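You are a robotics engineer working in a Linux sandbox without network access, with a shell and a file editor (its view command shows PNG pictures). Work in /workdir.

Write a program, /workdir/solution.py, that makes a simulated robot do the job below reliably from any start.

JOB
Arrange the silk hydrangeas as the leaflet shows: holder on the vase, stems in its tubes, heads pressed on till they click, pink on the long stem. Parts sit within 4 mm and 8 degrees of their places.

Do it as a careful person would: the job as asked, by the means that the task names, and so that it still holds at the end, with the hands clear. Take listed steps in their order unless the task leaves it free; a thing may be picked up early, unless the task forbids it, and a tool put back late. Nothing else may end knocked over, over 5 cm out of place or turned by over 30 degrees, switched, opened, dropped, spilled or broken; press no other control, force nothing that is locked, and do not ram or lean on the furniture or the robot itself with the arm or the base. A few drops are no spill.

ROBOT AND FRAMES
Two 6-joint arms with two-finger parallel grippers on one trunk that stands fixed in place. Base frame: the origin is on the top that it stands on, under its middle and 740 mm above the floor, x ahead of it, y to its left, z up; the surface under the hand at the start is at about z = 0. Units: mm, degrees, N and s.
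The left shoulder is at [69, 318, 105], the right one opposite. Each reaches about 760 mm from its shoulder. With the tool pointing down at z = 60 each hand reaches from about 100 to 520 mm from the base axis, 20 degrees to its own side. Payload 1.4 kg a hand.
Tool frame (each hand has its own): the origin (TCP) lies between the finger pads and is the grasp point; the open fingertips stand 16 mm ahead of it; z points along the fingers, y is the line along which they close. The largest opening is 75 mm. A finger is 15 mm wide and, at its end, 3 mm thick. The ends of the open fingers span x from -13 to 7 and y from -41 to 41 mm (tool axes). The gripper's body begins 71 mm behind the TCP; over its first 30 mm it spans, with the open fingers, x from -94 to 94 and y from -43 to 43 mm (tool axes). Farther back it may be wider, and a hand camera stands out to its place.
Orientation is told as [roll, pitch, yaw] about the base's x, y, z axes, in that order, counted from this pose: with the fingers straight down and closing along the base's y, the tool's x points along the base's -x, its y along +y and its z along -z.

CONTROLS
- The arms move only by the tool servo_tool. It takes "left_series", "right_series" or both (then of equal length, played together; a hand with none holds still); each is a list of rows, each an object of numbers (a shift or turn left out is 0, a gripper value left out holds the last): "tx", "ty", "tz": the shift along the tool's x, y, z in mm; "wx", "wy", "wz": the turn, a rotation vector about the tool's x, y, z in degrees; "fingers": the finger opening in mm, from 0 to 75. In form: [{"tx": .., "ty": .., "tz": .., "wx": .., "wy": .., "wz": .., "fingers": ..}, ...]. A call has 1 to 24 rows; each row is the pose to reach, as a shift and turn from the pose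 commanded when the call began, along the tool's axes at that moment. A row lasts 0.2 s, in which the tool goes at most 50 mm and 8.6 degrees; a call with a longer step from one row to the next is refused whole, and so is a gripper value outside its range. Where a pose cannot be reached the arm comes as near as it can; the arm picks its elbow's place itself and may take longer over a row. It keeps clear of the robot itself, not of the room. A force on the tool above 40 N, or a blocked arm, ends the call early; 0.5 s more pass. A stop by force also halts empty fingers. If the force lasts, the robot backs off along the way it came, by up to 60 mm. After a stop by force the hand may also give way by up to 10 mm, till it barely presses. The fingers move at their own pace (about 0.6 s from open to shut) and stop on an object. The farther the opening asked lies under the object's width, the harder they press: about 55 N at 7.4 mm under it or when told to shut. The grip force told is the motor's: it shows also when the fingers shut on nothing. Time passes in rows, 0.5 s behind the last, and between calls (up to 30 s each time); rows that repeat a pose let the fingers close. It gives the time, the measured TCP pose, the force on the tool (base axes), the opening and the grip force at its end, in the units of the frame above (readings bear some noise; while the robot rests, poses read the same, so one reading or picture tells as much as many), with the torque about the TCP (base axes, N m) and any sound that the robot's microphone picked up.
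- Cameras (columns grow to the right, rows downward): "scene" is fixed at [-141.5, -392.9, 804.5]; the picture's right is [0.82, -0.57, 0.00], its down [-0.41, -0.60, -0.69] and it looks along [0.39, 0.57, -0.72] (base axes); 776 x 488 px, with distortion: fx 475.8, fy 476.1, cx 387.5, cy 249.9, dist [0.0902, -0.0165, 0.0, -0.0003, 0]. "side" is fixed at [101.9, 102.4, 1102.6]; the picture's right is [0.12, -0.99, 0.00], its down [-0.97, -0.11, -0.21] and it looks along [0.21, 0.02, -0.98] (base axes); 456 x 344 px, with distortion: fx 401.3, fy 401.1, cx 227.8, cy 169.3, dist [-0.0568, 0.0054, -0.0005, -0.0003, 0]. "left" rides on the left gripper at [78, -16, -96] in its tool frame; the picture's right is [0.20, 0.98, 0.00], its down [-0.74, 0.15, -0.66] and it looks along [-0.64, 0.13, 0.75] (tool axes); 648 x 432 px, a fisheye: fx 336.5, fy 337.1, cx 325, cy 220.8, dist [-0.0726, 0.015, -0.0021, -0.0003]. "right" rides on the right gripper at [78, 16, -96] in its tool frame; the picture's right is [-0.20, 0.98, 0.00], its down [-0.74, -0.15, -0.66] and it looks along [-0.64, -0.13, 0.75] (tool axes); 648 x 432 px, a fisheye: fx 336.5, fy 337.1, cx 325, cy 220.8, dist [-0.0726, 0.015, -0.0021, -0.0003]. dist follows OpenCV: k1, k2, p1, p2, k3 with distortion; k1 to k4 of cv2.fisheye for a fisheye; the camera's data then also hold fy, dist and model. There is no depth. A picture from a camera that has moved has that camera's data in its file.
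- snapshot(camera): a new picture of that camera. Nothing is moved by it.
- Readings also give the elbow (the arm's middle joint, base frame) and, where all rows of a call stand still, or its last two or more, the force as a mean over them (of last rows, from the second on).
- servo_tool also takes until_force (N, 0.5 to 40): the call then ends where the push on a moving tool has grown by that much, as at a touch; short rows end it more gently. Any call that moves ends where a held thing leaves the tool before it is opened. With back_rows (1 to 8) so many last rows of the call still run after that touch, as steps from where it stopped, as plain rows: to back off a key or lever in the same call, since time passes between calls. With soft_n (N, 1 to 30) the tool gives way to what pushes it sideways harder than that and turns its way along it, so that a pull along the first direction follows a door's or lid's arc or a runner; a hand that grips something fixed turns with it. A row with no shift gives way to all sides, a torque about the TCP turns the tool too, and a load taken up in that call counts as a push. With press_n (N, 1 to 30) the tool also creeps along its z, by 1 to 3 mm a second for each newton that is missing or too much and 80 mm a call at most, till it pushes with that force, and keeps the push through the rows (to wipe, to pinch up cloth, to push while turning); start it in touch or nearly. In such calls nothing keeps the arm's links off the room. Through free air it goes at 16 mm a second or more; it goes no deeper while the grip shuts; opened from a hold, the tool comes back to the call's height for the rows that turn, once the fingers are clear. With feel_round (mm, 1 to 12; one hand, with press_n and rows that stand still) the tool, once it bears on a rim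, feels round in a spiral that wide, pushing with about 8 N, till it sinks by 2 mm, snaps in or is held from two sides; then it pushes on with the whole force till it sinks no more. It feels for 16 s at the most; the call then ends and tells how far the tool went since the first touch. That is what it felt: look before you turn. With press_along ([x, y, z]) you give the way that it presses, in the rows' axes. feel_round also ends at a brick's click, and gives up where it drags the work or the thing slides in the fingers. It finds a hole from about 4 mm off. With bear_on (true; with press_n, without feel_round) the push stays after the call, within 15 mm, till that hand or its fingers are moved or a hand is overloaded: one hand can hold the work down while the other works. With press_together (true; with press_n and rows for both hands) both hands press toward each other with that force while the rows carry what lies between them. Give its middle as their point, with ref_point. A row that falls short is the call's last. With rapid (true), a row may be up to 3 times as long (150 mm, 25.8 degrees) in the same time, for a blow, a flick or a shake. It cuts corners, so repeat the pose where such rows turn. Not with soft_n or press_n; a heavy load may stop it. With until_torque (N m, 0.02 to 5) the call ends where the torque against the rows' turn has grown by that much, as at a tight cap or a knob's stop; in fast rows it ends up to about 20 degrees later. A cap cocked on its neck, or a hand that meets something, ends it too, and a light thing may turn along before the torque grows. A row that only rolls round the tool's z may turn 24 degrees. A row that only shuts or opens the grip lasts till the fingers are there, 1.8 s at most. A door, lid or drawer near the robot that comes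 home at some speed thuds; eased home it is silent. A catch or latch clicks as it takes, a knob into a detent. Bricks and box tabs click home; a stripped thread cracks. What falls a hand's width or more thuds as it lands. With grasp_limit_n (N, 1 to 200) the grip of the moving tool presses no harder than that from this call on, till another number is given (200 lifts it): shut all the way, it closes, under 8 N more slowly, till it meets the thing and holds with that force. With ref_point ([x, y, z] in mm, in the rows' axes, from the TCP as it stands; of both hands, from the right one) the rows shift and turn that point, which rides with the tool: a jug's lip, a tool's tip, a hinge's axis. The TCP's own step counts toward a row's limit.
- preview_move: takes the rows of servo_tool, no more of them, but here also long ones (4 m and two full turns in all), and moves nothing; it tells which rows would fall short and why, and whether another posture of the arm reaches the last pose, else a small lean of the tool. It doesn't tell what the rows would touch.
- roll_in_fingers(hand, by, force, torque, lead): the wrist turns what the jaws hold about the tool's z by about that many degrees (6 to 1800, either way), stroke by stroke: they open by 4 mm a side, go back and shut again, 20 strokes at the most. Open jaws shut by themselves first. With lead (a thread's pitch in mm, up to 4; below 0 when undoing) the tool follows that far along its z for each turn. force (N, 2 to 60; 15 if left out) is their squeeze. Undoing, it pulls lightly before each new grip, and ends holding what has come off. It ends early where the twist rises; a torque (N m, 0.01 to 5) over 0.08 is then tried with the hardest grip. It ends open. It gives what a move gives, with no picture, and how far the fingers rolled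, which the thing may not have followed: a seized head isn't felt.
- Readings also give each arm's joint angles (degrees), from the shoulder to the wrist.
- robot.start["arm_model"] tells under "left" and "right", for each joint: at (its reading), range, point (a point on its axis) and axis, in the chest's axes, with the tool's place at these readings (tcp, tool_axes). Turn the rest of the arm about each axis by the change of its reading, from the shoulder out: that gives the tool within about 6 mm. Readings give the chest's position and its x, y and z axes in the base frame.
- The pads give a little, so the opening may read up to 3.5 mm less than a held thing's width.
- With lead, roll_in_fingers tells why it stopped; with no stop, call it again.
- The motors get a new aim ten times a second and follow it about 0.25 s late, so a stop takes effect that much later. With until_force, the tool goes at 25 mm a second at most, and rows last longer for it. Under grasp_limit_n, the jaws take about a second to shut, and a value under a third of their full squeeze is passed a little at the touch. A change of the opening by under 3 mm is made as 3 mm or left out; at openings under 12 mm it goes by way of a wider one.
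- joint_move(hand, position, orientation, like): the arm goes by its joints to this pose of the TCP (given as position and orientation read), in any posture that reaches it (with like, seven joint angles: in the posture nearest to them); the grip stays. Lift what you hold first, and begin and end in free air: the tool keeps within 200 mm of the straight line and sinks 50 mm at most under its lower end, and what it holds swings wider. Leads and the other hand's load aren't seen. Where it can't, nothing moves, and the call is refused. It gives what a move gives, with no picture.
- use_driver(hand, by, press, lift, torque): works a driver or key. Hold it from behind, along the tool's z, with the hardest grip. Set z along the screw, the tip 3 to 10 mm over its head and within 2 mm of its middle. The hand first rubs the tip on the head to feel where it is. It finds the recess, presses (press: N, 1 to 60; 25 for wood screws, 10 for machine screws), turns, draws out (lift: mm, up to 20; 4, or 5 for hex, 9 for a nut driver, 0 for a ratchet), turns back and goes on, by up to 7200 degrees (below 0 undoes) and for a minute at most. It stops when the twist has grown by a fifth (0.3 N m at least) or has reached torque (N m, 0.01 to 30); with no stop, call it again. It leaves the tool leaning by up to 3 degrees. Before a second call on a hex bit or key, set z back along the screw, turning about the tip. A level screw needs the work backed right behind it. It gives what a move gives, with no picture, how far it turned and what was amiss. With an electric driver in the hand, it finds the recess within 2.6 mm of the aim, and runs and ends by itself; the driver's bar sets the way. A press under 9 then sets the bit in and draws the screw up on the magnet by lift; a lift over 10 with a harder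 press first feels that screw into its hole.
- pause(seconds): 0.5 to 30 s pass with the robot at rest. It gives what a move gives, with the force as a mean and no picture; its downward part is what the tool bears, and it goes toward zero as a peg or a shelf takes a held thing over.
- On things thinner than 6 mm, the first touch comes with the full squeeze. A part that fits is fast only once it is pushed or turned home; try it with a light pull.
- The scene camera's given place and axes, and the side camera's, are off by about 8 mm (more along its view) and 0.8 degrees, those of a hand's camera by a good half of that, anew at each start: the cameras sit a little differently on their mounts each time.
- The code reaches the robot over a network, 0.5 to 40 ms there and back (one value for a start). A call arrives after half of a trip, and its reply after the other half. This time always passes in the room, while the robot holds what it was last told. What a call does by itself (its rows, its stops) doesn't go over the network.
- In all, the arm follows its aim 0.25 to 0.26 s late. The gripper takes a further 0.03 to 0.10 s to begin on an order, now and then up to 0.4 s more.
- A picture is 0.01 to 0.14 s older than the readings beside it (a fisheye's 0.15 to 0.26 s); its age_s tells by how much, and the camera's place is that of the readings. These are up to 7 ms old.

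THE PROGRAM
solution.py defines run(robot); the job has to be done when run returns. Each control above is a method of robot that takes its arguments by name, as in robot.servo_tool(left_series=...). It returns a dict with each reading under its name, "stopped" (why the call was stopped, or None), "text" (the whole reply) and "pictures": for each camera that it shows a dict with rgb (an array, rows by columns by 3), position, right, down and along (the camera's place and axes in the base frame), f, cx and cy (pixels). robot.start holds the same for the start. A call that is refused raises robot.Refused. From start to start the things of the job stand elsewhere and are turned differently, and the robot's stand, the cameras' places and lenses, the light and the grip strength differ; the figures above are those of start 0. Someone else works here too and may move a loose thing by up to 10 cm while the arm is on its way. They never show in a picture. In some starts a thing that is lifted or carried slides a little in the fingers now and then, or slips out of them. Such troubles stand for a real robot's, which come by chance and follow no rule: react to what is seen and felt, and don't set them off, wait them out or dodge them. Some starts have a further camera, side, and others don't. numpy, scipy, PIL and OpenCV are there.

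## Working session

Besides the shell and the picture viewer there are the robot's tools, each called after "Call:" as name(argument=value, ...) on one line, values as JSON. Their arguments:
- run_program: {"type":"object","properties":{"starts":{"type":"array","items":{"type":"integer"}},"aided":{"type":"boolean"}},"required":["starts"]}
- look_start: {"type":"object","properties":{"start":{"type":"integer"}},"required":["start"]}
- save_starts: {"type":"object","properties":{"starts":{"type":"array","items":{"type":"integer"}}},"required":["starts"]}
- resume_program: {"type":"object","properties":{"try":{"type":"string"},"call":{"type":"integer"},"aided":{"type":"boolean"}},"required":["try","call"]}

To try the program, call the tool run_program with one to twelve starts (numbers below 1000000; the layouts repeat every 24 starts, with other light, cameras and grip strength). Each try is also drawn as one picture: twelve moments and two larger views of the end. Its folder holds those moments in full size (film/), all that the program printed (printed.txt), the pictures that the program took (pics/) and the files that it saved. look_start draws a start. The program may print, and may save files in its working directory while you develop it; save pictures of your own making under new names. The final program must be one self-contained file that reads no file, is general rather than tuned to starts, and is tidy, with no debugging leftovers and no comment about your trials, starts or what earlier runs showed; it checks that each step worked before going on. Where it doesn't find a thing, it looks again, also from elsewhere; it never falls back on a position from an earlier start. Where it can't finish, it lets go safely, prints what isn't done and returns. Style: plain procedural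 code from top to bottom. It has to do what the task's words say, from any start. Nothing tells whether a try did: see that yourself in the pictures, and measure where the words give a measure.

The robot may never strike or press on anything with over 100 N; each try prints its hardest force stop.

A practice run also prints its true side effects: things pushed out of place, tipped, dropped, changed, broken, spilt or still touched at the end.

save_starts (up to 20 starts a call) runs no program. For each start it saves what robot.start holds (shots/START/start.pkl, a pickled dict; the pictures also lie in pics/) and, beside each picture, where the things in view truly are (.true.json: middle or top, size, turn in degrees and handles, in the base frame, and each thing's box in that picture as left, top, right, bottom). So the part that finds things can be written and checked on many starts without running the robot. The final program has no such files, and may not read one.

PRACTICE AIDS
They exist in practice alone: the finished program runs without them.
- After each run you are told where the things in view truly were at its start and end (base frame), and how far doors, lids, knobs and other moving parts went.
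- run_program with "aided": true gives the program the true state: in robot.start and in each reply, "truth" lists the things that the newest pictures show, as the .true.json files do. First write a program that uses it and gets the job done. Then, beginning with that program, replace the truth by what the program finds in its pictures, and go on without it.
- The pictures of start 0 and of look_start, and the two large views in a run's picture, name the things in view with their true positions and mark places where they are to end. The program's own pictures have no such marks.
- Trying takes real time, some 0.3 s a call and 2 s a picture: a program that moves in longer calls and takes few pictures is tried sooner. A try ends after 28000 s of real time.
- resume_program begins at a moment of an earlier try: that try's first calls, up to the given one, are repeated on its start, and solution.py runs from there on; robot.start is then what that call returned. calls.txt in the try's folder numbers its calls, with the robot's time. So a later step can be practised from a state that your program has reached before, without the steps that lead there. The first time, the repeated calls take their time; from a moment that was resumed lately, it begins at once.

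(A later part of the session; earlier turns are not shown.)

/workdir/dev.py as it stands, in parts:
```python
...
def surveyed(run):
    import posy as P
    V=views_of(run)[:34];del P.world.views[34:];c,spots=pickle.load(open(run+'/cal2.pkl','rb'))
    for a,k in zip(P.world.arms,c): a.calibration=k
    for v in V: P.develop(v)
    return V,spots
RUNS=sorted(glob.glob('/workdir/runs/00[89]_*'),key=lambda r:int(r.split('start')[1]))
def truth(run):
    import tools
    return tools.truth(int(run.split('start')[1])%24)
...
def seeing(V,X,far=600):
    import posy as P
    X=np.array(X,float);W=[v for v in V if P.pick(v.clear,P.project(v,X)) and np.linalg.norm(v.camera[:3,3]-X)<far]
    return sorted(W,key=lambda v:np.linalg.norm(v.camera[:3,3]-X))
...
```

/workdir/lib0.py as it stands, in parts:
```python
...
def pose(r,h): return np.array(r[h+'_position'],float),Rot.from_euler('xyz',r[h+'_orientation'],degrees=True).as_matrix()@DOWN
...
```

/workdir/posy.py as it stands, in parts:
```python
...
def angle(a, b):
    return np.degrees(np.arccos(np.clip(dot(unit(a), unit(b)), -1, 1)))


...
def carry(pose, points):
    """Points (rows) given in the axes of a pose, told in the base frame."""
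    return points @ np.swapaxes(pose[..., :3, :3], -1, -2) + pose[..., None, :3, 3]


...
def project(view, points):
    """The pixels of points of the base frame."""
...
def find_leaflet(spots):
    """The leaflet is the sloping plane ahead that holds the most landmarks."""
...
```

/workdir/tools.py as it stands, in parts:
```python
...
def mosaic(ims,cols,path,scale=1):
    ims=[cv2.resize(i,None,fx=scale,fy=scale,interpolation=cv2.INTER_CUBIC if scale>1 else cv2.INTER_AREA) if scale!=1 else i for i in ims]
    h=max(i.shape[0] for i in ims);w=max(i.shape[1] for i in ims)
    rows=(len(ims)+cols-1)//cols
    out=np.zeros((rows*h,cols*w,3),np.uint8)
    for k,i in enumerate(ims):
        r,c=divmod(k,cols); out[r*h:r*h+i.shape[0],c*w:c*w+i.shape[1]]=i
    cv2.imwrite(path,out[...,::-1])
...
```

```bash
cd /workdir && cat src/50_path.py src/60_survey.py src/65_look.py src/70_plan.py
```

```text
# ---------------------------------------------------------------- free ways

def surroundings(arm, skip=(), partner=True):
    """Balls for all that the arm has to keep off, but for the table and the leaflet."""
    balls = [MAST_BALLS, world.sockets]
    balls += [balls_of(part) for part in known_parts()
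              if part is not arm.held and not any(part is s for s in skip)]
    if partner:
        balls.append(arm_balls(other(arm), true_joints(other(arm)), other(arm).width))
    return np.vstack(balls)


def leaflet_gaps(balls):
    """The leaflet counts as a wedge behind its sloping face."""
    across, _, off = np.moveaxis(carry(inv(world.leaflet.pose), balls[..., :3]), -1, 0)
    outside = np.stack([off, abs(across) - world.leaflet.half_width, balls[..., 2] - world.leaflet.top], -1)
    return norm(np.maximum(outside, 0), axis=-1) + np.minimum(outside.max(-1), 0) - balls[..., 3]


def clearance(arm, q, width, around, floor, load=None):
    """The least free distance at each posture. Fingertips may come 10 mm nearer to the floor."""
    balls = arm_balls(arm, q, width)
    moving, trunk = balls[..., :-TRUNK_COUNT, :], balls[..., -TRUNK_COUNT:, :]
    hand = moving[..., :-len(WRIST_BALLS) - len(FORE_BALLS), :]
    if load is not None:
        held = carry_balls(tool_at(arm, q), load)
        moving, hand = np.concatenate([moving, held], -2), np.concatenate([hand, held], -2)
    height = moving[..., 2] - moving[..., 3] - floor
    height[..., :10] += 10
    free = np.minimum.reduce([height, leaflet_gaps(moving), gaps(moving, around)]).min(-1)
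    return np.minimum.reduce([free, gaps(hand, trunk).min(-1) - 8, gaps(trunk, around).min(-1) + 30])


def load_of(arm):
    return None if arm.held is None else carry_balls(arm.held.pose, arm.held.kind.balls)


def find_way(arm, goal, margin=22.0):
    """Corners of a way in joint space; near its ends it may keep as little room as they have."""
    start, around, load = true_joints(arm), surroundings(arm), load_of(arm)
    weights = np.array([7, 7, 6, 4, 3.5, 2.5])
    ends = clearance(arm, np.array([start, goal]), arm.width, around, world.floor, load) - 2
    best, found = None, 0
    for attempt in range(900):
        shares = np.sort(dice.uniform(0, 1, min(attempt, 1 + attempt % 2)))[:, None]
        reach = min(0.15 + attempt / 150, 1) * np.array([20, 25, 25, 35, 25, 30])
        vias = start + shares * (goal - start) + reach * (dice.normal(size=(len(shares), 6)) - [0, .6, 0, .3, 0, 0])
        corners = np.vstack([start, np.clip(vias, LOWEST + 4, HIGHEST - 4), goal])
        along = np.r_[0, np.cumsum(norm(np.diff(corners, axis=0) * weights, axis=1) + 1e-6)]
        if best is not None and along[-1] > best[0]:
            found += 0.1
        else:
            for spacing in (90, 12):
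                marks = np.linspace(0, along[-1], int(along[-1] / spacing) + 3)
                way = np.stack([np.interp(marks, along, column) for column in corners.T], 1)
                needed = np.minimum(ends[0] + 0.08 * marks, ends[1] + 0.08 * (along[-1] - marks))
                if np.any(clearance(arm, way, arm.width, around, world.floor, load) < np.minimum(needed, margin)):
                    break
            else:
                best, found = (along[-1], corners[1:]), found + (1 if attempt else 9)
        if found >= 3:
            break


def follow(arm, way, settle=4):
    sweep(arm, way, 32.0 if arm.held is None else 24.0, settle)


def travel(arm, goal, settle=4):
    way = None if np.isnan(goal).any() else find_way(arm, goal)
    if way is None:
        raise Setback(f"the {arm.name} arm has no free way")
    follow(arm, way, settle)


# ---------------------------------------------------------------- fine moves

JOINT_SETS = np.arange(1, 64)[:, None] >> np.arange(6) & 1


def errors_and_slopes(arm, grip, goal):
    """How far a frame that rides with the tool is off its goal, and how each joint changes that."""
    errors = to_step(inv(goal) @ tool_at(arm, true_joints(arm) + 0.01 * np.eye(7, 6, -1)) @ grip)
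    return errors[0], (errors[1:] - errors[0]) / 0.01


def nudge(arm, grip, goal, weights):
    """One step against friction. As each joint lands a little off, only those that are worth it move."""
    errors, slopes = (weights * x for x in errors_and_slopes(arm, grip, goal))
    options = JOINT_SETS[:, :, None] * slopes
    moves = -np.linalg.solve(options @ options.swapaxes(1, 2) + 0.08 * np.eye(6), options @ errors[:, None])[..., 0]
    left = errors + moves @ slopes
    move = moves[np.argmin(dot(left, left) + JOINT_SETS @ (0.12 ** 2 * dot(slopes, slopes)))]
    way, start, q = np.sign(move), arm.q, true_joints(arm) + move
    slot = (way > 0).astype(int), np.arange(6)
    lag = np.where(way == 0, 0.7 * (arm.sent - start), arm.lag[slot])
    motors = np.where(way == 0, start, q - misreading(arm.calibration, q, way))
    shares = np.linspace(0, 1, 2 + int(abs(move).max()))[:, None]
    send(arm, list(start + lag + shares * (motors - start)) + [motors + lag])
    arm.lag[slot] += 0.2 * abs(way) * np.clip(motors - arm.q, -0.4, 0.4)
    arm.lag = np.clip(arm.lag, LAG - 0.4, LAG + 0.4)


def creep(arm, grip, goal, pace=10.0, within=1.2):
    """Brings a frame that rides with the tool straight to its goal, minding the way across its z the most.

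    Returns how far it has stayed off.
    """
    start = tool_of(arm) @ grip
    whole, weights = to_step(inv(start) @ goal), np.array([1, 1, 0.45, 0.5, 0.5, 0.25])
    count = int(max(norm(whole[:3]), 2 * norm(whole[3:])) / pace) + 1
    for k in range(1, count + 1):
        stage = start @ from_step(whole * k / count)
        for _ in range(5):
            nudge(arm, grip, stage, weights)
            off = to_step(inv(stage) @ tool_of(arm) @ grip)
            if norm(off * weights) < (within if k == count else within + 0.2 * pace):
                break
        else:
            if norm(off[:3]) > 3:
                break
    return to_step(inv(goal) @ tool_of(arm) @ grip)


def press(arm, grip, most=32):
    """Pushes ever harder against the z of a frame that rides with the tool, until something clicks.

    The joints give unequally, so each is led by its share of the load and what strays aside is taken back.
    """
    line, clicks = tool_of(arm) @ grip, world.clicks
    _, slopes = errors_and_slopes(arm, grip, line)
    lead = -np.degrees(slopes[:, 2]) / 1000 / STIFFNESS
    base = arm.q + np.where(lead > 0, arm.lag[1], arm.lag[0]) * np.minimum(abs(lead) * 20, 1)
    for force in np.arange(2.0, 60, 2):
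        send(arm, [base + force * lead] * 2)
        off = to_step(inv(line) @ tool_of(arm) @ grip)
        base -= np.linalg.solve(slopes.T, off * [0.7, 0.7, -0.0, 0.5, 0.5, 0.5])
        if world.clicks > clicks or arm.force @ line[:3, 2] > most or norm(off[:2]) > 8:
            break
    send(arm, list(np.linspace(arm.sent, arm.q, 6)[1:]))
    return world.clicks > clicks


# ---------------------------------------------------------------- the first look round

REST, PARK = np.array([(0.0, -5, 100, 60, 0, 0), (25, -45, 120, 75, 0, 0)])
ROUND = np.array([  # postures of the left arm that cover its side of the table and work every joint
    (30, 25, 65, 65, -25, -100), (65, 0, 110, 65, 45, -105), (45, -30, 115, 80, 10, 35), (70, -5, 90, 80, 0, 80),
    (55, 20, 65, 80, 5, 85), (35, 30, 55, 50, 15, 70), (50, -5, 120, 15, 35, 85), (-20, -5, 120, 20, 40, 100),
    (-35, -30, 95, 80, 5, 70), (-60, -20, 125, 75, -40, 75), (-60, -15, 135, 0, -30, 55), (-40, 25, 55, 80, 5, -50),
    (-20, 15, 55, 80, -20, -30), (-45, 0, 115, 20, -45, -85), (-60, -25, 100, 70, -10, -85),
    (-50, -20, 130, 30, 20, -95), REST])


def mirrored(arm, q):
    return q * [arm.side, 1, 1, 1, arm.side, arm.side]


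def set_up(robot):
    """Until the table has been seen, the hands stay high and well short of where a leaflet may stand."""
    world.robot, world.arms = robot, [new_arm("left"), new_arm("right")]
    world.views, world.parts, world.sockets, world.floor = [], [], np.zeros((0, 4)), 115.0
    world.clicks = 0
    world.leaflet = Record(pose=frame([435, 0, 0], heading(180, 34), [0, -1, 0]), half_width=999, top=300)
    take_readings(robot.start)


def look_round():
    for arm in world.arms:
        sweep(arm, [np.r_[arm.q[0], REST[1:]]])
        hold(arm, 1, fingers=0)
        travel(arm, REST)
    for arm in world.arms:
        for posture in ROUND:
            travel(arm, mirrored(arm, posture))
            snapshot(arm)
    return calibrate(world.views)


# ---------------------------------------------------------------- taking a closer look

def park(arm):
    if abs(true_joints(arm) - mirrored(arm, PARK)).max() > 4:
        travel(arm, mirrored(arm, PARK), settle=0)


def viewpoints(arm, points, axis, eyes, nearest):
    """Postures and their costs, best first, from which a hand with shut fingers sees the points well:
    from near, across the axis, and from another side than the given eyes do."""
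    count, middle = 3000, points.mean(0)
    ways = heading(dice.uniform(0, 360, count), dice.uniform(0, 75, count))
    ranges = nearest * dice.uniform(1, 1.7, count) ** 2
    cameras = (frame(middle + ways * ranges[:, None], -ways, dice.normal(size=(count, 3)))
               @ spin("x", dice.uniform(-22, 0, count)) @ spin("y", dice.uniform(-25, 25, count)))
    q = joints_for(arm, cameras @ inv(arm.mount @ from_step(arm.calibration[3])))
    sample = next(view for view in world.views if view.arm is arm)
    pixels = project(sample, carry(sample.camera @ inv(cameras), points))
    good = (leeway(arm, q) > 5) & pick(cv2.erode(np.uint8(sample.clear), np.ones((41, 41))), pixels).all(1)
    q, ways, ranges, cameras = q[good], ways[good], ranges[good], cameras[good]
    known = 0.1 * np.eye(3) + sum((np.eye(3) - np.outer(unit(eye - middle), unit(eye - middle)))
                                  * (200 / norm(eye - middle)) ** 2 for eye in eyes)
    blur = inv(known + (np.eye(3) - ways[:, :, None] * ways[:, None]) * (200 / ranges[:, None, None]) ** 2)
    costs = np.sqrt(np.trace(blur, axis1=1, axis2=2)) + ranges / 200 + 2 * (ways @ axis) ** 4
    costs += abs(q - true_joints(arm)).max(1) / 250
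    around = surroundings(arm)
    best = np.argsort(costs)[:300]
    costs[best] += 3 * np.mean([hidden(cameras[best, :3, 3], point, [], around) for point in points], 0)
    best = best[clearance(arm, q[best], 0, around, world.floor) > 24]
    return sorted(((costs[k], arm, q[k]) for k in best), key=lambda option: option[0])


def look(arms, points, axis=np.zeros(3), views=(), nearest=140):
    """Takes a picture of the points that adds the most to the given ones, with one of the arms."""
    eyes = [view.camera[:3, 3] for view in views]
    options = [option for arm in arms for option in viewpoints(arm, points, axis, eyes, nearest)[:4]]
    for _, arm, q in sorted(options, key=lambda option: option[0]):
        if arm.width > 2:
            hold(arm, 1, fingers=0)
        way = find_way(arm, q)
        if way is not None:
            follow(arm, way)
            return snapshot(arm)
    raise Setback("no hand gets a clear view")


def free_arms():
    return [arm for arm in world.arms if arm.held is None]


def look_at(part, count=2):
    """New pictures of a part, from different sides."""
    kind, pose, views = part.kind, pose_of(part), []
    points = carry(pose, kind.sights)
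    for _ in range(count):
        views.append(look(free_arms(), points, pose[:3, 2] * (0.3 if kind is VASE else 1), views, 160))
    return views


def confirm(part, views, reach=5.0):
    """Whether the pictures show the part about where it is thought to be; if so, it is measured."""
    before = part.pose
    if track(part, views, reach) > 0.25:
        if is_head(part.kind) and 48 < core_of(part)[2] < 85:
            part.pose = shift(*core_of(part) - BLOOM * UP)
            return True
        measure([part], views, [2])
        if part.fit > 0.4:
            return True
    part.pose = before
    return False


def locate(part):
    """Looks at a loose part. If it is not where it was, looks round there, and then all over the table."""
    place = None if part.pose is None else core_of(part)
    views = [] if place is None else look_at(part)
    if views and confirm(part, views):
        return
    cells = MAP[::10, ::10].reshape(-1, 3)
    cells = dice.permutation(cells[on_table(cells, 60) & (cells[:, 0] > 150) & (cells[:, 0] < 560)])
    seen = np.zeros(len(cells))
    for attempt in range(12):
        part.pose = None
        if len(views) > 1 and search(part, views) > 0.25:
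            close = look_at(part)
            views += close
            if confirm(part, close):
                return
            part.pose = None
        distances = np.zeros(len(cells)) if place is None else norm(cells - place, axis=1)
        spot = cells[np.argmin(seen + distances / 250)]
        seen += norm(cells - spot, axis=1) < 140
        for _ in range(2):
            views.append(look(free_arms(), spot + ring(6, 60, 20, 0)[:, :3], heading(0) * 0, views[-1:], 230))
    raise Setback(f"the {part.kind.name} is not to be seen")


def take_stock(spots):
    """Finds the leaflet, the table and all parts in the first pictures, and tells the stems apart."""
    survey = list(world.views)
    find_leaflet(spots)
    map_table(survey)
    for kind in (VASE, HOLDER, PINK_HEAD, WHITE_HEAD, WHITE_HEAD, SHORT_STEM, SHORT_STEM, SHORT_STEM):
        part = Record(kind=kind, pose=None, arm=None, support=None, done=False)
        world.parts.append(part)
        if search(part, survey) < 0.2:
            part.pose = None
        elif kind is VASE:
            measure([part], showing(part.pose[:3, 3], survey), [3])
            level(part)
    if len(known_parts()) == len(world.parts):
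        world.floor = 10.0
    for part in world.parts:
        if part.pose is None:
            locate(part)
    world.floor, stems, lengths = 10.0, world.parts[-3:], []
    for stem in stems:
        locate(stem)
        top = carry_balls(stem.pose, np.array([(0, 0, z, 3) for z in range(106, 130, 5)]))
        views = [look(free_arms(), top[:, :3], stem.pose[:3, 2], world.views[-2:])] + world.views[-3:-1]
        lengths.append(agreement(LONG_STEM, top, LONG_STEM.colours[:5], evidence(stem, views), 1.5))
    stems[np.argmax(lengths)].kind = LONG_STEM


# ---------------------------------------------------------------- choosing how to hold a part

def grips(kind, count):
    """Random poses of a kind in the tool's axes, and what speaks against each."""
    lean, twist = dice.uniform(-100, 100, count), 0
    if is_head(kind):
        held, depth, twist = shift(z=BLOOM), dice.uniform(-2, 3, count), dice.uniform(-70, 70, count)
        costs = (twist / 60) ** 2
    elif kind is HOLDER:
        held, depth = dice.choice(TUBES, count) @ shift(z=-9), dice.uniform(2, 8, count)
        costs = ((depth - 3) / 6) ** 2
    else:
        along, depth = dice.uniform(58, min(kind.length - 20, 100), count), dice.uniform(3, 14, count)
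        held = shift(z=along)
        costs = ((depth - 5) / 5) ** 2 + (along - 60) / 40
        costs += 1.5 * (lean > -55) * (lean < 25) * (kind.length - along < 50)  # the collar lies between the pads
    tools = held @ spin("z", dice.uniform(0, 360, count)) @ spin("y", 180 + lean) @ spin("z", twist)
    return inv(tools @ shift(1, 0, -depth)), costs


def seats(part, count):
    """Random poses in which the part sits in its place, and what speaks against each."""
    seat = part.support.pose @ part.seat
    if is_head(part.kind):
        return seat @ spin("z", dice.uniform(0, 360, count)), np.zeros(count)
    if part.kind is HOLDER:  # one tube leans away from the robot, as in the leaflet
        turns = dice.normal(size=count) * 20
        seat = frame(seat[:3, 3], seat[:3, 2], heading(0)) @ spin("z", 120 * dice.integers(3, size=count))
        return seat @ spin("z", turns), (turns / 12) ** 2
    turns = dice.normal(size=count) * 3  # the leaves point outward
    return seat @ spin("z", turns), (turns / 4) ** 2


def resting_places(part, count):
    """Random poses just above free spots of the table, in which the part would stay."""
    spots = np.c_[dice.uniform(170, 480, 3000), dice.uniform(-550, 550, 3000), np.full(3000, 30), np.zeros(3000)]
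    spots = spots[on_table(spots[:, :3], 70) & (gaps(spots, surroundings(world.arms[0], [part], False)) > 65)]
    spots = dice.choice(spots[:, :3], count)
    poses = spin("z", dice.uniform(0, 360, count)) @ spin("y", 110 if is_head(part.kind) else part.kind.lean)
    balls = carry_balls(poses, part.kind.balls)
    spots[:, 2] = world.floor - (balls[..., 2] - balls[..., 3]).min(1)
    spots[:, :2] -= carry(poses, part.kind.core[None, :3])[:, 0, :2]
    return lifted(poses, spots), norm(spots - core_of(part), axis=1) / 300


def way_out(pose):
    """A part that stands, perhaps in or on another, goes along its axis; one that lies goes straight up."""
    return np.where(pose[..., 2:3, 2] > 0.85, pose[..., :3, 2], UP)


def stations(grip, pose, rise):
    """The tool's poses at a part, drawn back from it, and with the part raised."""
    tool = pose @ inv(grip)
    return np.stack([tool, tool @ shift(z=-50), lifted(tool, rise * way_out(pose))], -3)


def room_at(arm, part, grip, pose, q):
    """The least free distance for taking or leaving a part at a pose, with the arm at its stations."""
    kind, around = part.kind, surroundings(arm, [part], partner=False)
    balls = carry_balls(pose, kind.balls)
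    floor = np.minimum((balls[..., 2] - balls[..., 3]).min(-1), world.floor)[..., None] + 8
    q = np.concatenate([q, (q[:, :1] + q[:, 1:2]) / 2], 1)
    room = clearance(arm, q, kind.opening, around, floor[..., None]).min(1)
    own = carry_balls(grip, kind.balls)
    for back in (0, 12, 25):
        room = np.minimum(room, gaps(hand_balls(arm, kind.opening) - [0, 0, back, 0], own).min(-1) + 3)
    return np.where(gaps(hand_balls(arm, kind.thickness + 9), own).min(-1) > -1, room, -1)


def choose(part, pose, goals, goal_costs, strict=3.0):
    """The best arm, grip and goal for a part that lies at a pose, or that is held if the pose is None."""
    count, best = len(goals), None
    for arm in world.arms if pose is not None else [part.arm]:
        if pose is None:
            grip, costs, ends = np.broadcast_to(part.pose, goals.shape), goal_costs, [goals]
        else:
            grip, costs = grips(part.kind, count)
            costs, ends = costs + goal_costs, [goals, np.broadcast_to(pose, goals.shape)]
        q = [joints_for(arm, stations(grip, end, part.kind.depth + 25)) for end in ends]
        free = np.min([leeway(arm, joints).min(1) for joints in q], 0)
        costs = costs + 8 / (free.clip(0) + 1) + 0.6 * (grip[:, 0, 3] < 0)
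        for batch in np.array_split(np.argsort(np.where(free > strict, costs, np.inf))[:600], 6):
            batch = batch[free[batch] > strict]
            if len(batch) == 0 or (best is not None and costs[batch[0]] + 0.8 > best.cost):
                break
            rooms = [room_at(arm, part, grip[batch], end[batch], joints[batch]) for end, joints in zip(ends, q)]
            totals = costs[batch] + sum(np.where(room > 0.6 * strict, 6 / (1 + room.clip(0)), np.inf) for room in rooms)
            if totals.min() < (np.inf if best is None else best.cost):
                k = batch[totals.argmin()]
                best = Record(arm=arm, grip=grip[k], goal=goals[k], cost=totals.min())
    return best


def stopover(part):
    """A plan to lay the part down so that it can be taken from there to its place."""
    for _ in range(12):
        plan = choose(part, part.pose if part.arm is None else None, *resting_places(part, 1500))
        if plan is not None and choose(part, plan.goal, *seats(part, 8000)) is not None:
            return plan
    raise Setback(f"no grip brings the {part.kind.name} to its place")
```

View /workdir/start0/pics/000_scene.png

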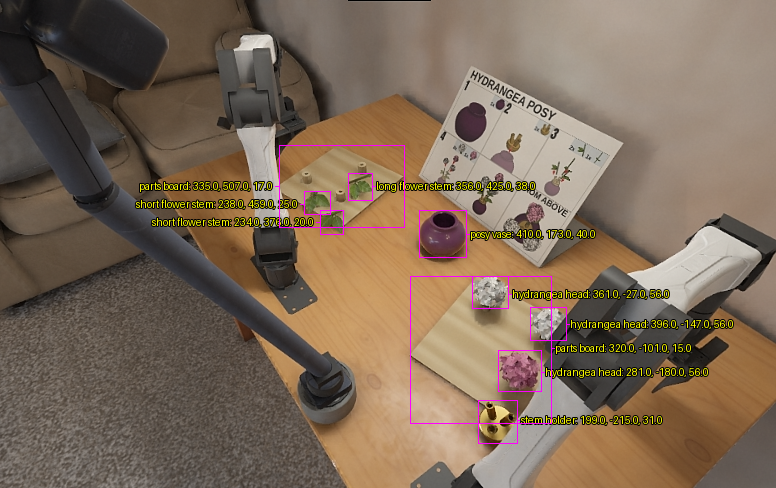

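```bash
cd /workdir && cat dev.py tools.py t13.py solution.py build.py; ls runs tmp | head -100; cat shots/0/*scene*.true.json 2>/dev/null | head -80
```

```text
"logging wrapper and replay for development"
import pickle,time,glob,traceback,numpy as np,cv2,copy
np.set_printoptions(precision=2,suppress=True,linewidth=170)
def strip(r):
    r=dict(r);r['pictures']={k:{a:b for a,b in v.items() if a!='rgb'} for k,v in r.get('pictures',{}).items()};return r
class Logger:
    def __init__(s,robot): s.r=robot;s.start=robot.start;s.Refused=robot.Refused;s.log=[('start',{},strip(robot.start),None)];s.t0=time.time();s.spent=0
    def __getattr__(s,name):
        def f(**k):
            import posy
            t=time.time();r=getattr(s.r,name)(**k);s.spent+=time.time()-t
            s.log.append((name,k,strip(r),[a.sent for a in posy.world.arms]))
            if len(s.log)%100==0:s.save()
            return r
        return f
    def save(s): pickle.dump(s.log,open('log.pkl','wb'))
def logged(robot,f):
    L=Logger(robot)
    try: f(L)
    except Exception: traceback.print_exc(file=__import__('sys').stdout)
    finally: L.save();print('calls',len(L.log),'pics',sum(n=='snapshot' for n,*_ in L.log),'real %.0f robot %.0f'%(time.time()-L.t0,L.spent))
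def load(run):
    run=glob.glob(f'/workdir/runs/{run:03d}_*')[0] if isinstance(run,int) else run
    L=pickle.load(open(run+'/log.pkl','rb'));files=sorted((f for f in glob.glob(run+'/pics/*.png') if not f.split('/')[-1].startswith('000')),key=lambda f:int(f.split('/')[-1].split('_')[0]))
    snaps=[e for e in L if e[0]=='snapshot'];files=files[-len(snaps):] if len(files)>len(snaps) and 0 else files
    for e,f in zip(snaps,files): e[2]['pictures'][e[1]['camera']]['rgb']=cv2.imread(f)[...,::-1].copy()
    return L
class End(BaseException): pass
class Replay:
    Refused=type('Refused',(Exception,),{})
    def __init__(s,run,stop=None): s.L=load(run);s.start=s.L[0][2];s.i=0;s.stop=stop or len(s.L)-1
    def __getattr__(s,name):
        def f(**k):
            s.i+=1
            if s.i>s.stop: raise End('end of log')
            n,kk,r,_=s.L[s.i]
            if n!=name or set(k)!=set(kk): raise End(f'diverged at {s.i}')
            return r
        return f
def views_of(run,upto=None):
    "rebuild the views of a log without running the program"
    import posy as P
    L=load(run);R=type('R',(),{})();R.start=L[0][2];P.set_up(R)
    for i,(n,k,r,sent) in enumerate(L[:upto]):
        if n=='snapshot':
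            R.snapshot=lambda camera:r
            for a,s_ in zip(P.world.arms,sent): a.sent=s_
            v=P.snapshot(P.world.arms[k['camera']=='right']);v.sent=sent;v.call=i
        elif 'left_position' in r: P.take_readings(r)
    return P.world.views
def surveyed(run):
    import posy as P
    V=views_of(run)[:34];del P.world.views[34:];c,spots=pickle.load(open(run+'/cal2.pkl','rb'))
    for a,k in zip(P.world.arms,c): a.calibration=k
    for v in V: P.develop(v)
    return V,spots
RUNS=sorted(glob.glob('/workdir/runs/00[89]_*'),key=lambda r:int(r.split('start')[1]))
def truth(run):
    import tools
    return tools.truth(int(run.split('start')[1])%24)
def crop(view,X,half,size=300,up=(0,0,1.),img=None):
    "upright pinhole crop about X; returns image and a function mapping points to its pixels"
    import posy as P
    eye=view.camera[:3,3];X=np.array(X,float);a=X-eye;d=np.linalg.norm(a);a/=d;r=P.unit(np.cross(a,up));R=np.c_[r,np.cross(a,r),a];f=size/2*d/half
    uv=(np.stack(np.meshgrid(np.arange(size),np.arange(size)),-1)-(size-1)/2)/f
    m=P.project(view,eye+100*np.concatenate([uv,np.ones((size,size,1))],-1)@R.T).astype(np.float32)
    def to(p): y=(p-eye)@R;return y[...,:2]/y[...,2:]*f+(size-1)/2
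    return cv2.remap(view.rgb if img is None else img,m,None,cv2.INTER_CUBIC),to
def seeing(V,X,far=600):
    import posy as P
    X=np.array(X,float);W=[v for v in V if P.pick(v.clear,P.project(v,X)) and np.linalg.norm(v.camera[:3,3]-X)<far]
    return sorted(W,key=lambda v:np.linalg.norm(v.camera[:3,3]-X))
def overlay(view,parts,X,half,size=380,up=(0,0,1.),balls=True,edges=True):
    import posy as P
    im,to=crop(view,X,half,size,up);eye=view.camera[:3,3]
    for p in parts:
        pose=P.pose_of(p,view)
        if edges:
            pts,_=P.outline(p.kind,P.carry(np.linalg.inv(pose),eye[None])[0])
            for u in to(P.carry(pose,pts)): cv2.circle(im,(u*8).clip(-9999,9999).astype(int).tolist(),9,(0,255,255),-1,cv2.LINE_AA,3)
        if balls:
            for b in P.balls_of(p,view):
                if abs(to(b[:3])).max()<2000: cv2.circle(im,(to(b[:3])*8).astype(int).tolist(),int(8*b[3]*size/2/half*np.linalg.norm(X-eye)/np.linalg.norm(b[:3]-eye)),(255,0,0),1,cv2.LINE_AA,3)
    return im
import pickle,numpy as np,json,glob,cv2
def mosaic(ims,cols,path,scale=1):
    ims=[cv2.resize(i,None,fx=scale,fy=scale,interpolation=cv2.INTER_CUBIC if scale>1 else cv2.INTER_AREA) if scale!=1 else i for i in ims]
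    h=max(i.shape[0] for i in ims);w=max(i.shape[1] for i in ims)
    rows=(len(ims)+cols-1)//cols
    out=np.zeros((rows*h,cols*w,3),np.uint8)
    for k,i in enumerate(ims):
        r,c=divmod(k,cols); out[r*h:r*h+i.shape[0],c*w:c*w+i.shape[1]]=i
    cv2.imwrite(path,out[...,::-1])
def start(s): return pickle.load(open(f'shots/{s}/start.pkl','rb'))
def truth(s):
    th={}
    for f in glob.glob(f'shots/{s}/pics/*.true.json'):
        for t in json.load(open(f))['things']: th[(t['name'],tuple(t['centre']))]=t
    return [th[k] for k in sorted(th)]
def rd(p): return cv2.imread(p)[...,::-1].copy()
"offline planning on the truth-like layouts of the surveys"
import os;os.environ['OMP_NUM_THREADS']='1';os.environ['OPENBLAS_NUM_THREADS']='1'
import dev,tools,sys,pickle,time
from posy import *
def layout(s):
    R=type('R',(),{})();R.start=tools.start(s);set_up(R);world.floor=10.;T=tools.truth(s);P={}
    world.table=np.full(MAP.shape[:2],200.);world.table[(abs(MAP[...,1]-60)>560)]=0
    for t in T:
        c=np.array(t['centre']);n=t['name']
        if n=='leaflet': world.leaflet=Record(pose=frame(c-[15,0,0],heading(t['yaw']-90,31),heading(t['yaw'])),half_width=228,top=272)
        if 'board' in n and t['size'][2]>30:
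            world.sockets=np.array([(*(c+spin('z',t['yaw']+90)[:3,:3]@[x,y,0])[:2],z,11) for x,y in ((-50,-48),(-50,72),(70,-12)) for z in (14,25)])
        k={'posy vase':VASE,'stem holder':HOLDER,'long flower stem':LONG_STEM,'short flower stem':SHORT_STEM,'hydrangea head':WHITE_HEAD}.get(n)
        if k is None: continue
        if 'flower' in n:
            up=1 if t['tilt']<65 else -1
            pose=shift(*c)@spin('z',t['yaw'])@spin('y',t['tilt'])@spin('z',90-90*up)@shift(-19.5,0,-k.length/2)
        else: pose=shift(*c)@spin('z',t['yaw'])@spin('y',t['tilt'])@shift(z={'v':40,'h':-17.5,'w':-35.5}[k.name[0]])
        b=carry_balls(pose,k.balls);low=(b[:,2]-b[:,3]).min()
        if 'flower' in n and not -1<low<9: pose[2,3]-=low
        p=Record(kind=k,pose=pose,arm=None);world.parts.append(p);P.setdefault(k.name,[]).append(p)
    return P
for s in map(int,sys.argv[1:]):
    P=layout(s);out=[];t0=time.time()
    if len(world.parts)<8: print(s,'missing');continue
    def do(p,sup,seat):
        p.support,p.seat=sup,seat;plan=choose(p,p.pose,*seats(p,20000));tag=''
        if plan is None:
            try: st=stopover(p);p.pose=st.goal;plan=choose(p,p.pose,*seats(p,20000));tag='*'
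            except Setback: pass
        if plan is None: out.append('FAIL');p.pose=sup.pose@seat;return
        out.append('%s%s %.1f/%3d'%(tag,plan.arm.name[0],plan.cost,np.degrees(np.arctan2(plan.grip[0,2],-plan.grip[2,2]))));p.pose=plan.goal
    H=P['holder'][0];do(H,P['vase'][0],np.eye(4))
    order=np.argsort(-(H.pose@TUBES)[:,0,3]);st=P['long stem']+P['short stem']
    for p,k in zip(st,order): do(p,H,TUBES[k]@shift(z=-TUBE_DEPTH))
    for h,p in zip(P['white head'],st): do(h,p,shift(z=p.kind.length-PIN))
    print(s,P['vase'][0].pose[:2,3],' | '.join(out),'%.0fs'%(time.time()-t0),flush=True)
import sys;sys.path.insert(0,'/workdir')
import dev,pickle
from posy import *
def main(robot):
    set_up(robot);out=[]
    for arm in world.arms:
        sweep(arm,[np.r_[arm.q[0],REST[1:]]])
    for arm in world.arms:
        sweep(arm,[mirrored(arm,np.array([15,5,95,35,15,20.]))],settle=3)
        way=np.ones(6);home=arm.sent.copy()
        for k in range(90):
            flip=dice.random(6)<.2;flip|=(arm.sent-home)*way>4
            way=np.where(flip,-way,way)
            d=way*(dice.choice([0,.05,.1,.15,.2,.3,.45,.7],6)+flip*DRAG*dice.uniform(1,2.2,6))
            n=1 if k%2 else 3
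            s0,q0=arm.sent,arm.q
            send(arm,[s0+d*(i+1)/n for i in range(n)]+[s0+d]*(k%3));q1=arm.q
            if k%5==0: hold(arm,4)
            out.append((arm.side,n,k%3,s0,q0,arm.sent,q1,arm.q))
    pickle.dump(out,open('steps.pkl','wb'))
def run(robot): dev.logged(robot,main)
import glob
open('/workdir/posy.py','w').write(''.join(open(f).read() for f in sorted(glob.glob('/workdir/src/*.py'))))
runs:
003_start9
004_start9
005_start9
006_start9
007_start0
007_start1
007_start2
007_start3
007_start4
007_start5
008_start0
008_start1
008_start4
009_start10
009_start11
009_start2
009_start3
009_start5
009_start6
009_start7
009_start8
010_start0
010_start2
010_start5

tmp:
a.png
b.png
c.png
c1.txt
c2.txt
lash.pkl
mask_left.png
mask_right.png
med_left.png
med_right.png
o1
o2
s0.pkl
s0.png
s1.pkl
s1.png
s10.pkl
s2.pkl
s2.png
s3.pkl
s3.png
s4.pkl
s4.png
s5.pkl
s5.png
s6.pkl
s6.png
s7.pkl
s7.png
s8.pkl
s9.pkl
```

```bash
cd /workdir && cat > t14.py <<'E'
import dev,tools,cv2,numpy as np,posy as P,pickle
run=dev.RUNS[0];V,spots=dev.surveyed(run);P.find_leaflet(spots);L=P.world.leaflet
print(L)
ims=[]
X=L.pose[:3,3]
W=dev.seeing(V,X,900)
def rect(v):
    u,w=np.meshgrid(np.linspace(-200,200,1000),np.linspace(-170,150,800))
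    pts=P.carry(L.pose,np.stack([u.ravel(),-w.ravel(),0*u.ravel()],1))
    m=P.project(v,pts).reshape(800,1000,2).astype(np.float32)
    return cv2.remap(v.rgb,m,None,cv2.INTER_CUBIC)
W=sorted(W,key=lambda v:P.angle(v.camera[:3,2],X-v.camera[:3,3]))
tools.mosaic([rect(v) for v in W[:2]],2,'tmp/a.png',0.9)
for s in range(24):
    T=tools.truth(s)
    print(s,' | '.join('%s %s t%.0f'%(t['name'][:7],np.round(t['centre']).astype(int).tolist(),t['tilt']) for t in T if 'board' not in t['name'] and 'leaf' not in t['name']))
E
python t14.py
```

```text
namespace(pose=array([[  0.04,   0.51,  -0.86, 590.48],
       [ -1.  ,   0.02,  -0.03, 184.45],
       [  0.  ,   0.86,   0.51, 121.71],
       [  0.  ,   0.  ,   0.  ,   1.  ]]), half_width=np.float64(238.57340600600293), top=272)
0 hydrang [281, -180, 56] t0 | hydrang [361, -27, 56] t0 | hydrang [396, -147, 56] t0 | long fl [356, 425, 38] t50 | posy va [410, 173, 40] t0 | short f [234, 376, 20] t57 | short f [238, 459, 25] t51 | stem ho [199, -215, 31] t11
1 hydrang [282, -396, 56] t0 | hydrang [401, -417, 56] t0 | hydrang [423, -294, 56] t0 | long fl [552, 337, 31] t50 | posy va [403, -61, 40] t0 | short f [169, 211, 19] t50 | short f [280, 257, 27] t50 | stem ho [253, -298, 35] t0
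2 hydrang [304, -191, 56] t0 | hydrang [407, -52, 56] t0 | hydrang [423, -176, 56] t0 | long fl [404, 512, 38] t50 | posy va [331, 190, 40] t0 | short f [205, 359, 20] t57 | short f [272, 557, 21] t47 | stem ho [254, -95, 35] t0
3 hydrang [296, -242, 56] t0 | hydrang [406, -109, 56] t0 | hydrang [416, -233, 56] t0 | long fl [278, 510, 38] t50 | posy va [303, 194, 40] t0 | short f [177, 307, 19] t50 | short f [213, 552, 20] t57 | stem ho [205, -175, 31] t12
4 hydrang [283, -378, 56] t0 | hydrang [396, -247, 56] t0 | hydrang [403, -372, 56] t0 | long fl [405, 257, 38] t50 | posy va [346, -70, 40] t0 | short f [158, 343, 19] t50 | short f [272, 172, 27] t50 | stem ho [197, -418, 31] t11
5 hydrang [272, -329, 56] t0 | hydrang [392, -339, 56] t0 | hydrang [402, -214, 56] t0 | long fl [545, 321, 31] t57 | posy va [372, -55, 40] t0 | short f [160, 348, 19] t50 | short f [221, 183, 20] t57 | stem ho [205, -181, 32] t16
6 hydrang [229, -280, 56] t0 | hydrang [349, -286, 56] t0 | hydrang [355, -162, 56] t0 | long fl [429, 259, 31] t57 | posy va [313, 177, 40] t0 | short f [239, 403, 27] t50 | short f [287, 325, 27] t50 | stem ho [179, -148, 35] t0
7 hydrang [346, -261, 56] t0 | hydrang [463, -285, 56] t0 | hydrang [488, -162, 56] t0 | long fl [241, 636, 14] t117 | posy va [352, 211, 40] t0 | short f [217, 509, 21] t47 | short f [286, 420, 31] t70 | stem ho [301, -94, 33] t18
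8 hydrang [363, -246, 56] t0 | hydrang [472, -112, 56] t0 | hydrang [483, -237, 56] t0 | long fl [345, 302, 31] t50 | posy va [395, 185, 40] t0 | short f [188, 517, 25] t89 | short f [206, 621, 24] t90 | stem ho [272, -217, 31] t11
9 hydrang [261, -153, 56] t0 | hydrang [380, -167, 56] t0 | hydrang [395, -43, 56] t0 | long fl [417, 617, 21] t89 | posy va [370, 207, 40] t0 | short f [223, 379, 24] t43 | short f [235, 622, 20] t57 | stem ho [235, -39, 35] t0
10 hydrang [306, -235, 56] t0 | hydrang [423, -108, 56] t0 | hydrang [426, -233, 56] t0 | long fl [575, 481, 31] t50 | posy va [383, 196, 40] t0 | short f [257, 318, 19] t50 | short f [262, 475, 27] t50 | stem ho [246, -65, 35] t0
11 hydrang [281, -130, 56] t0 | hydrang [400, -149, 56] t0 | hydrang [419, -25, 56] t0 | long fl [354, 567, 38] t50 | posy va [390, 172, 40] t0 | short f [239, 536, 33] t45 | short f [298, 306, 21] t89 | stem ho [209, -6, 31] t11
12 hydrang [302, -204, 56] t0 | hydrang [416, -74, 56] t0 | hydrang [422, -199, 56] t0 | long fl [360, 353, 38] t50 | posy va [351, 186, 40] t0 | short f [170, 374, 20] t57 | short f [245, 471, 27] t50 | stem ho [189, -191, 27] t0
13 hydrang [285, -509, 56] t0 | hydrang [405, -510, 56] t0 | hydrang [405, -385, 56] t0 | long fl [491, 230, 34] t47 | posy va [376, -93, 40] t0 | short f [193, 198, 20] t57 | short f [236, 234, 29] t89 | stem ho [262, -414, 35] t0
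14 hydrang [298, -158, 56] t0 | hydrang [413, -29, 56] t0 | hydrang [418, -154, 56] t0 | long fl [383, 370, 38] t50 | posy va [349, 178, 40] t0 | short f [199, 307, 19] t50 | short f [271, 432, 27] t50 | stem ho [211, -138, 31] t12
15 hydrang [299, -435, 56] t0 | hydrang [412, -303, 56] t0 | hydrang [419, -428, 56] t0 | long fl [447, 97, 14] t117 | posy va [376, -86, 40] t0 | short f [292, 161, 24] t43 | short f [327, 371, 24] t43 | stem ho [194, -314, 27] t0
16 hydrang [284, -217, 56] t0 | hydrang [382, -74, 56] t0 | hydrang [402, -197, 56] t0 | long fl [506, 325, 31] t50 | posy va [331, 212, 40] t0 | short f [213, 458, 21] t46 | short f [317, 330, 19] t50 | stem ho [268, -35, 35] t0
17 hydrang [269, -171, 56] t0 | hydrang [374, -33, 56] t0 | hydrang [388, -157, 56] t0 | long fl [430, 485, 38] t50 | posy va [367, 179, 40] t0 | short f [151, 538, 19] t50 | short f [159, 331, 19] t50 | stem ho [230, -91, 35] t0
18 hydrang [234, -406, 56] t0 | hydrang [344, -272, 56] t0 | hydrang [353, -397, 56] t0 | long fl [519, 162, 31] t50 | posy va [327, -50, 40] t0 | short f [123, 150, 19] t50 | short f [282, 221, 29] t89 | stem ho [149, -411, 32] t13
19 hydrang [298, -426, 56] t0 | hydrang [401, -288, 56] t0 | hydrang [417, -412, 56] t0 | long fl [396, 415, 38] t50 | posy va [340, -54, 40] t0 | short f [243, 155, 21] t47 | short f [325, 238, 29] t89 | stem ho [298, -260, 35] t0
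20 hydrang [287, -203, 56] t0 | hydrang [407, -205, 56] t0 | hydrang [408, -80, 56] t0 | long fl [399, 483, 38] t50 | posy va [371, 172, 40] t0 | short f [190, 557, 19] t50 | short f [290, 299, 20] t57 | stem ho [194, -136, 27] t0
21 hydrang [291, -354, 56] t0 | hydrang [411, -357, 56] t0 | hydrang [413, -232, 56] t0 | long fl [530, 112, 31] t50 | posy va [365, -76, 40] t0 | short f [172, 389, 19] t50 | short f [268, 240, 27] t50 | stem ho [190, -200, 27] t0
22 hydrang [283, -225, 56] t0 | hydrang [399, -96, 56] t0 | hydrang [403, -221, 56] t0 | long fl [428, 253, 14] t117 | posy va [380, 207, 40] t0 | short f [213, 409, 26] t50 | short f [238, 598, 20] t57 | stem ho [264, -87, 35] t0
23 hydrang [271, -468, 56] t0 | hydrang [391, -474, 56] t0 | hydrang [397, -350, 56] t0 | long fl [469, 227, 38] t50 | posy va [374, -122, 40] t0 | short f [181, 108, 19] t50 | short f [287, 207, 27] t50 | stem ho [252, -335, 35] t0
```

View /workdir/tmp/a.png

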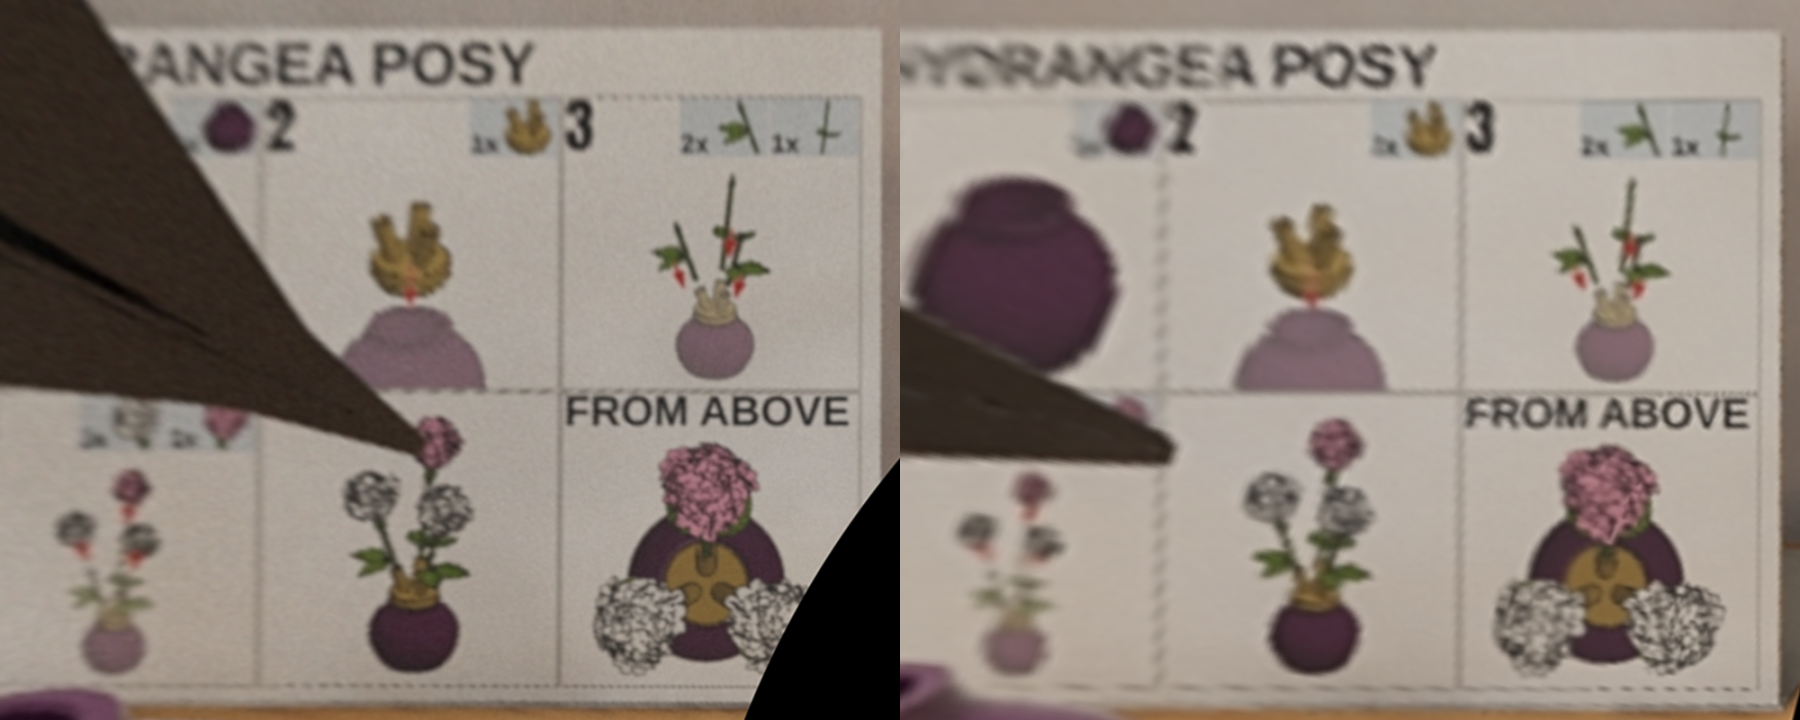

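Call:
run_program(starts=[0,1,2], aided=true)

```text
start 0: the program ran to its end; ended at 385 s after 161 calls; force stops 0; side effects: posy holder is still touched; picture: runs/011_start0/film.png
truly, at the start (base frame, mm): posy vase middle [410.0, 173.0, 40.0], turned -176.0 degrees; stem holder middle [199.0, -215.0, 31.0], turned -128.0 degrees; long flower stem middle [356.0, 425.0, 38.0], turned -86.0 degrees; short flower stem middle [238.0, 459.0, 25.0], turned -97.0 degrees; short flower stem middle [234.0, 376.0, 20.0], turned -145.0 degrees; hydrangea head middle [281.0, -180.0, 56.0], turned -74.0 degrees; hydrangea head middle [361.0, -27.0, 56.0], turned -74.0 degrees; hydrangea head middle [396.0, -147.0, 56.0], turned -74.0 degrees; parts board middle [335.0, 507.0, 17.0], turned -74.0 degrees; parts board middle [320.0, -101.0, 15.0], turned -74.0 degrees
truly, at the end (base frame, mm): posy vase middle [410.0, 173.0, 40.0], turned -176.0 degrees; stem holder middle [409.0, 170.0, 119.0], turned -89.0 degrees; long flower stem middle [356.0, 425.0, 38.0], turned -86.0 degrees; short flower stem middle [238.0, 459.0, 25.0], turned -97.0 degrees; short flower stem middle [234.0, 376.0, 20.0], turned -145.0 degrees; hydrangea head middle [288.0, -178.0, 56.0], turned -73.0 degrees; hydrangea head middle [361.0, -27.0, 56.0], turned -74.0 degrees; hydrangea head middle [396.0, -147.0, 56.0], turned -74.0 degrees; leaflet middle [628.0, 200.0, 133.0], turned -89.0 degrees; parts board middle [320.0, -101.0, 15.0], turned -74.0 degrees; parts board middle [335.0, 507.0, 17.0], turned -74.0 degrees
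truly, parts that move: hall door lever turns from 0 (shut) to 40 (open) degrees: -0 at the start, -0 to -0 on the way, -0 at the end
the vase is not where it should be
the vase is not where it should be
the vase is not where it should be
Traceback (most recent call last):
  File "/workdir/dev2.py", line 77, in install
    try: return inner(part,*a)
                ~~~~~^^^^^^^^^
  File "/workdir/dev2.py", line 42, in g
    try: r=f(*a,**k)
           ~^^^^^^^^
  File "/workdir/posy.py", line 1405, in install
    raise Setback(f"the {part.kind.name} is not in its place")
posy.Setback: the holder is not in its place
calls 161 pics 58 real 638 robot 566 cpu 51 mem 533

start 1: the program ran to its end; ended at 371 s after 160 calls; force stops 0; side effects: posy holder is still touched; picture: runs/011_start1/film.png
truly, at the start (base frame, mm): posy vase middle [403.0, -61.0, 40.0], turned 131.0 degrees; stem holder middle [253.0, -298.0, 35.0], turned -168.0 degrees; long flower stem middle [552.0, 337.0, 31.0], turned 45.0 degrees; short flower stem middle [280.0, 257.0, 27.0], turned -171.0 degrees; short flower stem middle [169.0, 211.0, 19.0], turned 110.0 degrees; hydrangea head middle [282.0, -396.0, 56.0], turned -100.0 degrees; hydrangea head middle [423.0, -294.0, 56.0], turned -100.0 degrees; hydrangea head middle [401.0, -417.0, 56.0], turned -100.0 degrees; parts board middle [345.0, 265.0, 17.0], turned -90.0 degrees; parts board middle [353.0, -343.0, 15.0], turned -100.0 degrees; leaflet middle [626.0, -28.0, 133.0], turned -92.0 degrees
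truly, at the end (base frame, mm): posy vase middle [403.0, -61.0, 40.0], turned 131.0 degrees; stem holder middle [399.0, -63.0, 125.0], turned -91.0 degrees; long flower stem middle [552.0, 337.0, 31.0], turned 45.0 degrees; short flower stem middle [280.0, 257.0, 27.0], turned -171.0 degrees; short flower stem middle [169.0, 211.0, 19.0], turned 110.0 degrees; hydrangea head middle [283.0, -396.0, 56.0], turned -100.0 degrees; hydrangea head middle [423.0, -294.0, 56.0], turned -100.0 degrees; hydrangea head middle [401.0, -417.0, 56.0], turned -100.0 degrees; leaflet middle [626.0, -28.0, 133.0], turned -92.0 degrees; parts board middle [345.0, 265.0, 17.0], turned -90.0 degrees; parts board middle [353.0, -343.0, 15.0], turned -100.0 degrees
the vase is not where it should be
the vase is not where it should be
the vase is not where it should be
Traceback (most recent call last):
  File "/workdir/dev2.py", line 77, in install
    try: return inner(part,*a)
                ~~~~~^^^^^^^^^
  File "/workdir/dev2.py", line 42, in g
    try: r=f(*a,**k)
           ~^^^^^^^^
  File "/workdir/posy.py", line 1405, in install
    raise Setback(f"the {part.kind.name} is not in its place")
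posy.Setback: the holder is not in its place
calls 160 pics 58 real 624 robot 539 cpu 60 mem 557

start 2: the program ran to its end; ended at 411 s after 170 calls; force stops 0; side effects: none; picture: runs/011_start2/film.png
truly, at the start (base frame, mm): posy vase middle [331.0, 190.0, 40.0], turned -24.0 degrees; stem holder middle [254.0, -95.0, 35.0], turned -123.0 degrees; long flower stem middle [404.0, 512.0, 38.0], turned 132.0 degrees; short flower stem middle [272.0, 557.0, 21.0], turned -97.0 degrees; short flower stem middle [205.0, 359.0, 20.0], turned 151.0 degrees; hydrangea head middle [304.0, -191.0, 56.0], turned -83.0 degrees; hydrangea head middle [407.0, -52.0, 56.0], turned -83.0 degrees; hydrangea head middle [423.0, -176.0, 56.0], turned -83.0 degrees; parts board middle [354.0, 416.0, 17.0], turned -89.0 degrees; parts board middle [355.0, -119.0, 15.0], turned -83.0 degrees; leaflet middle [623.0, 199.0, 133.0], turned -88.0 degrees
truly, at the end (base frame, mm): posy vase middle [305.0, 235.0, 40.0], turned 44.0 degrees; stem holder middle [254.0, -95.0, 35.0], turned -123.0 degrees; long flower stem middle [404.0, 512.0, 38.0], turned 132.0 degrees; short flower stem middle [272.0, 557.0, 21.0], turned -97.0 degrees; short flower stem middle [205.0, 359.0, 20.0], turned 151.0 degrees; hydrangea head middle [304.0, -191.0, 56.0], turned -83.0 degrees; hydrangea head middle [407.0, -52.0, 56.0], turned -83.0 degrees; hydrangea head middle [423.0, -176.0, 56.0], turned -83.0 degrees; parts board middle [354.0, 416.0, 17.0], turned -89.0 degrees; parts board middle [355.0, -119.0, 15.0], turned -83.0 degrees; leaflet middle [623.0, 199.0, 133.0], turned -88.0 degrees
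truly, parts that move: hall door lever turns from 0 (shut) to 40 (open) degrees: -0 at the start, -0 to -0 on the way, -0 at the end
Traceback (most recent call last):
  File "/workdir/posy.py", line 1413, in run
    locate(vase)
    ~~~~~~^^^^^^
  File "/workdir/dev2.py", line 42, in g
    try: r=f(*a,**k)
           ~^^^^^^^^
  File "/workdir/posy.py", line 1133, in locate
    raise Setback(f"the {part.kind.name} is not to be seen")
posy.Setback: the vase is not to be seen
calls 170 pics 69 real 631 robot 552 cpu 57 mem 524
```

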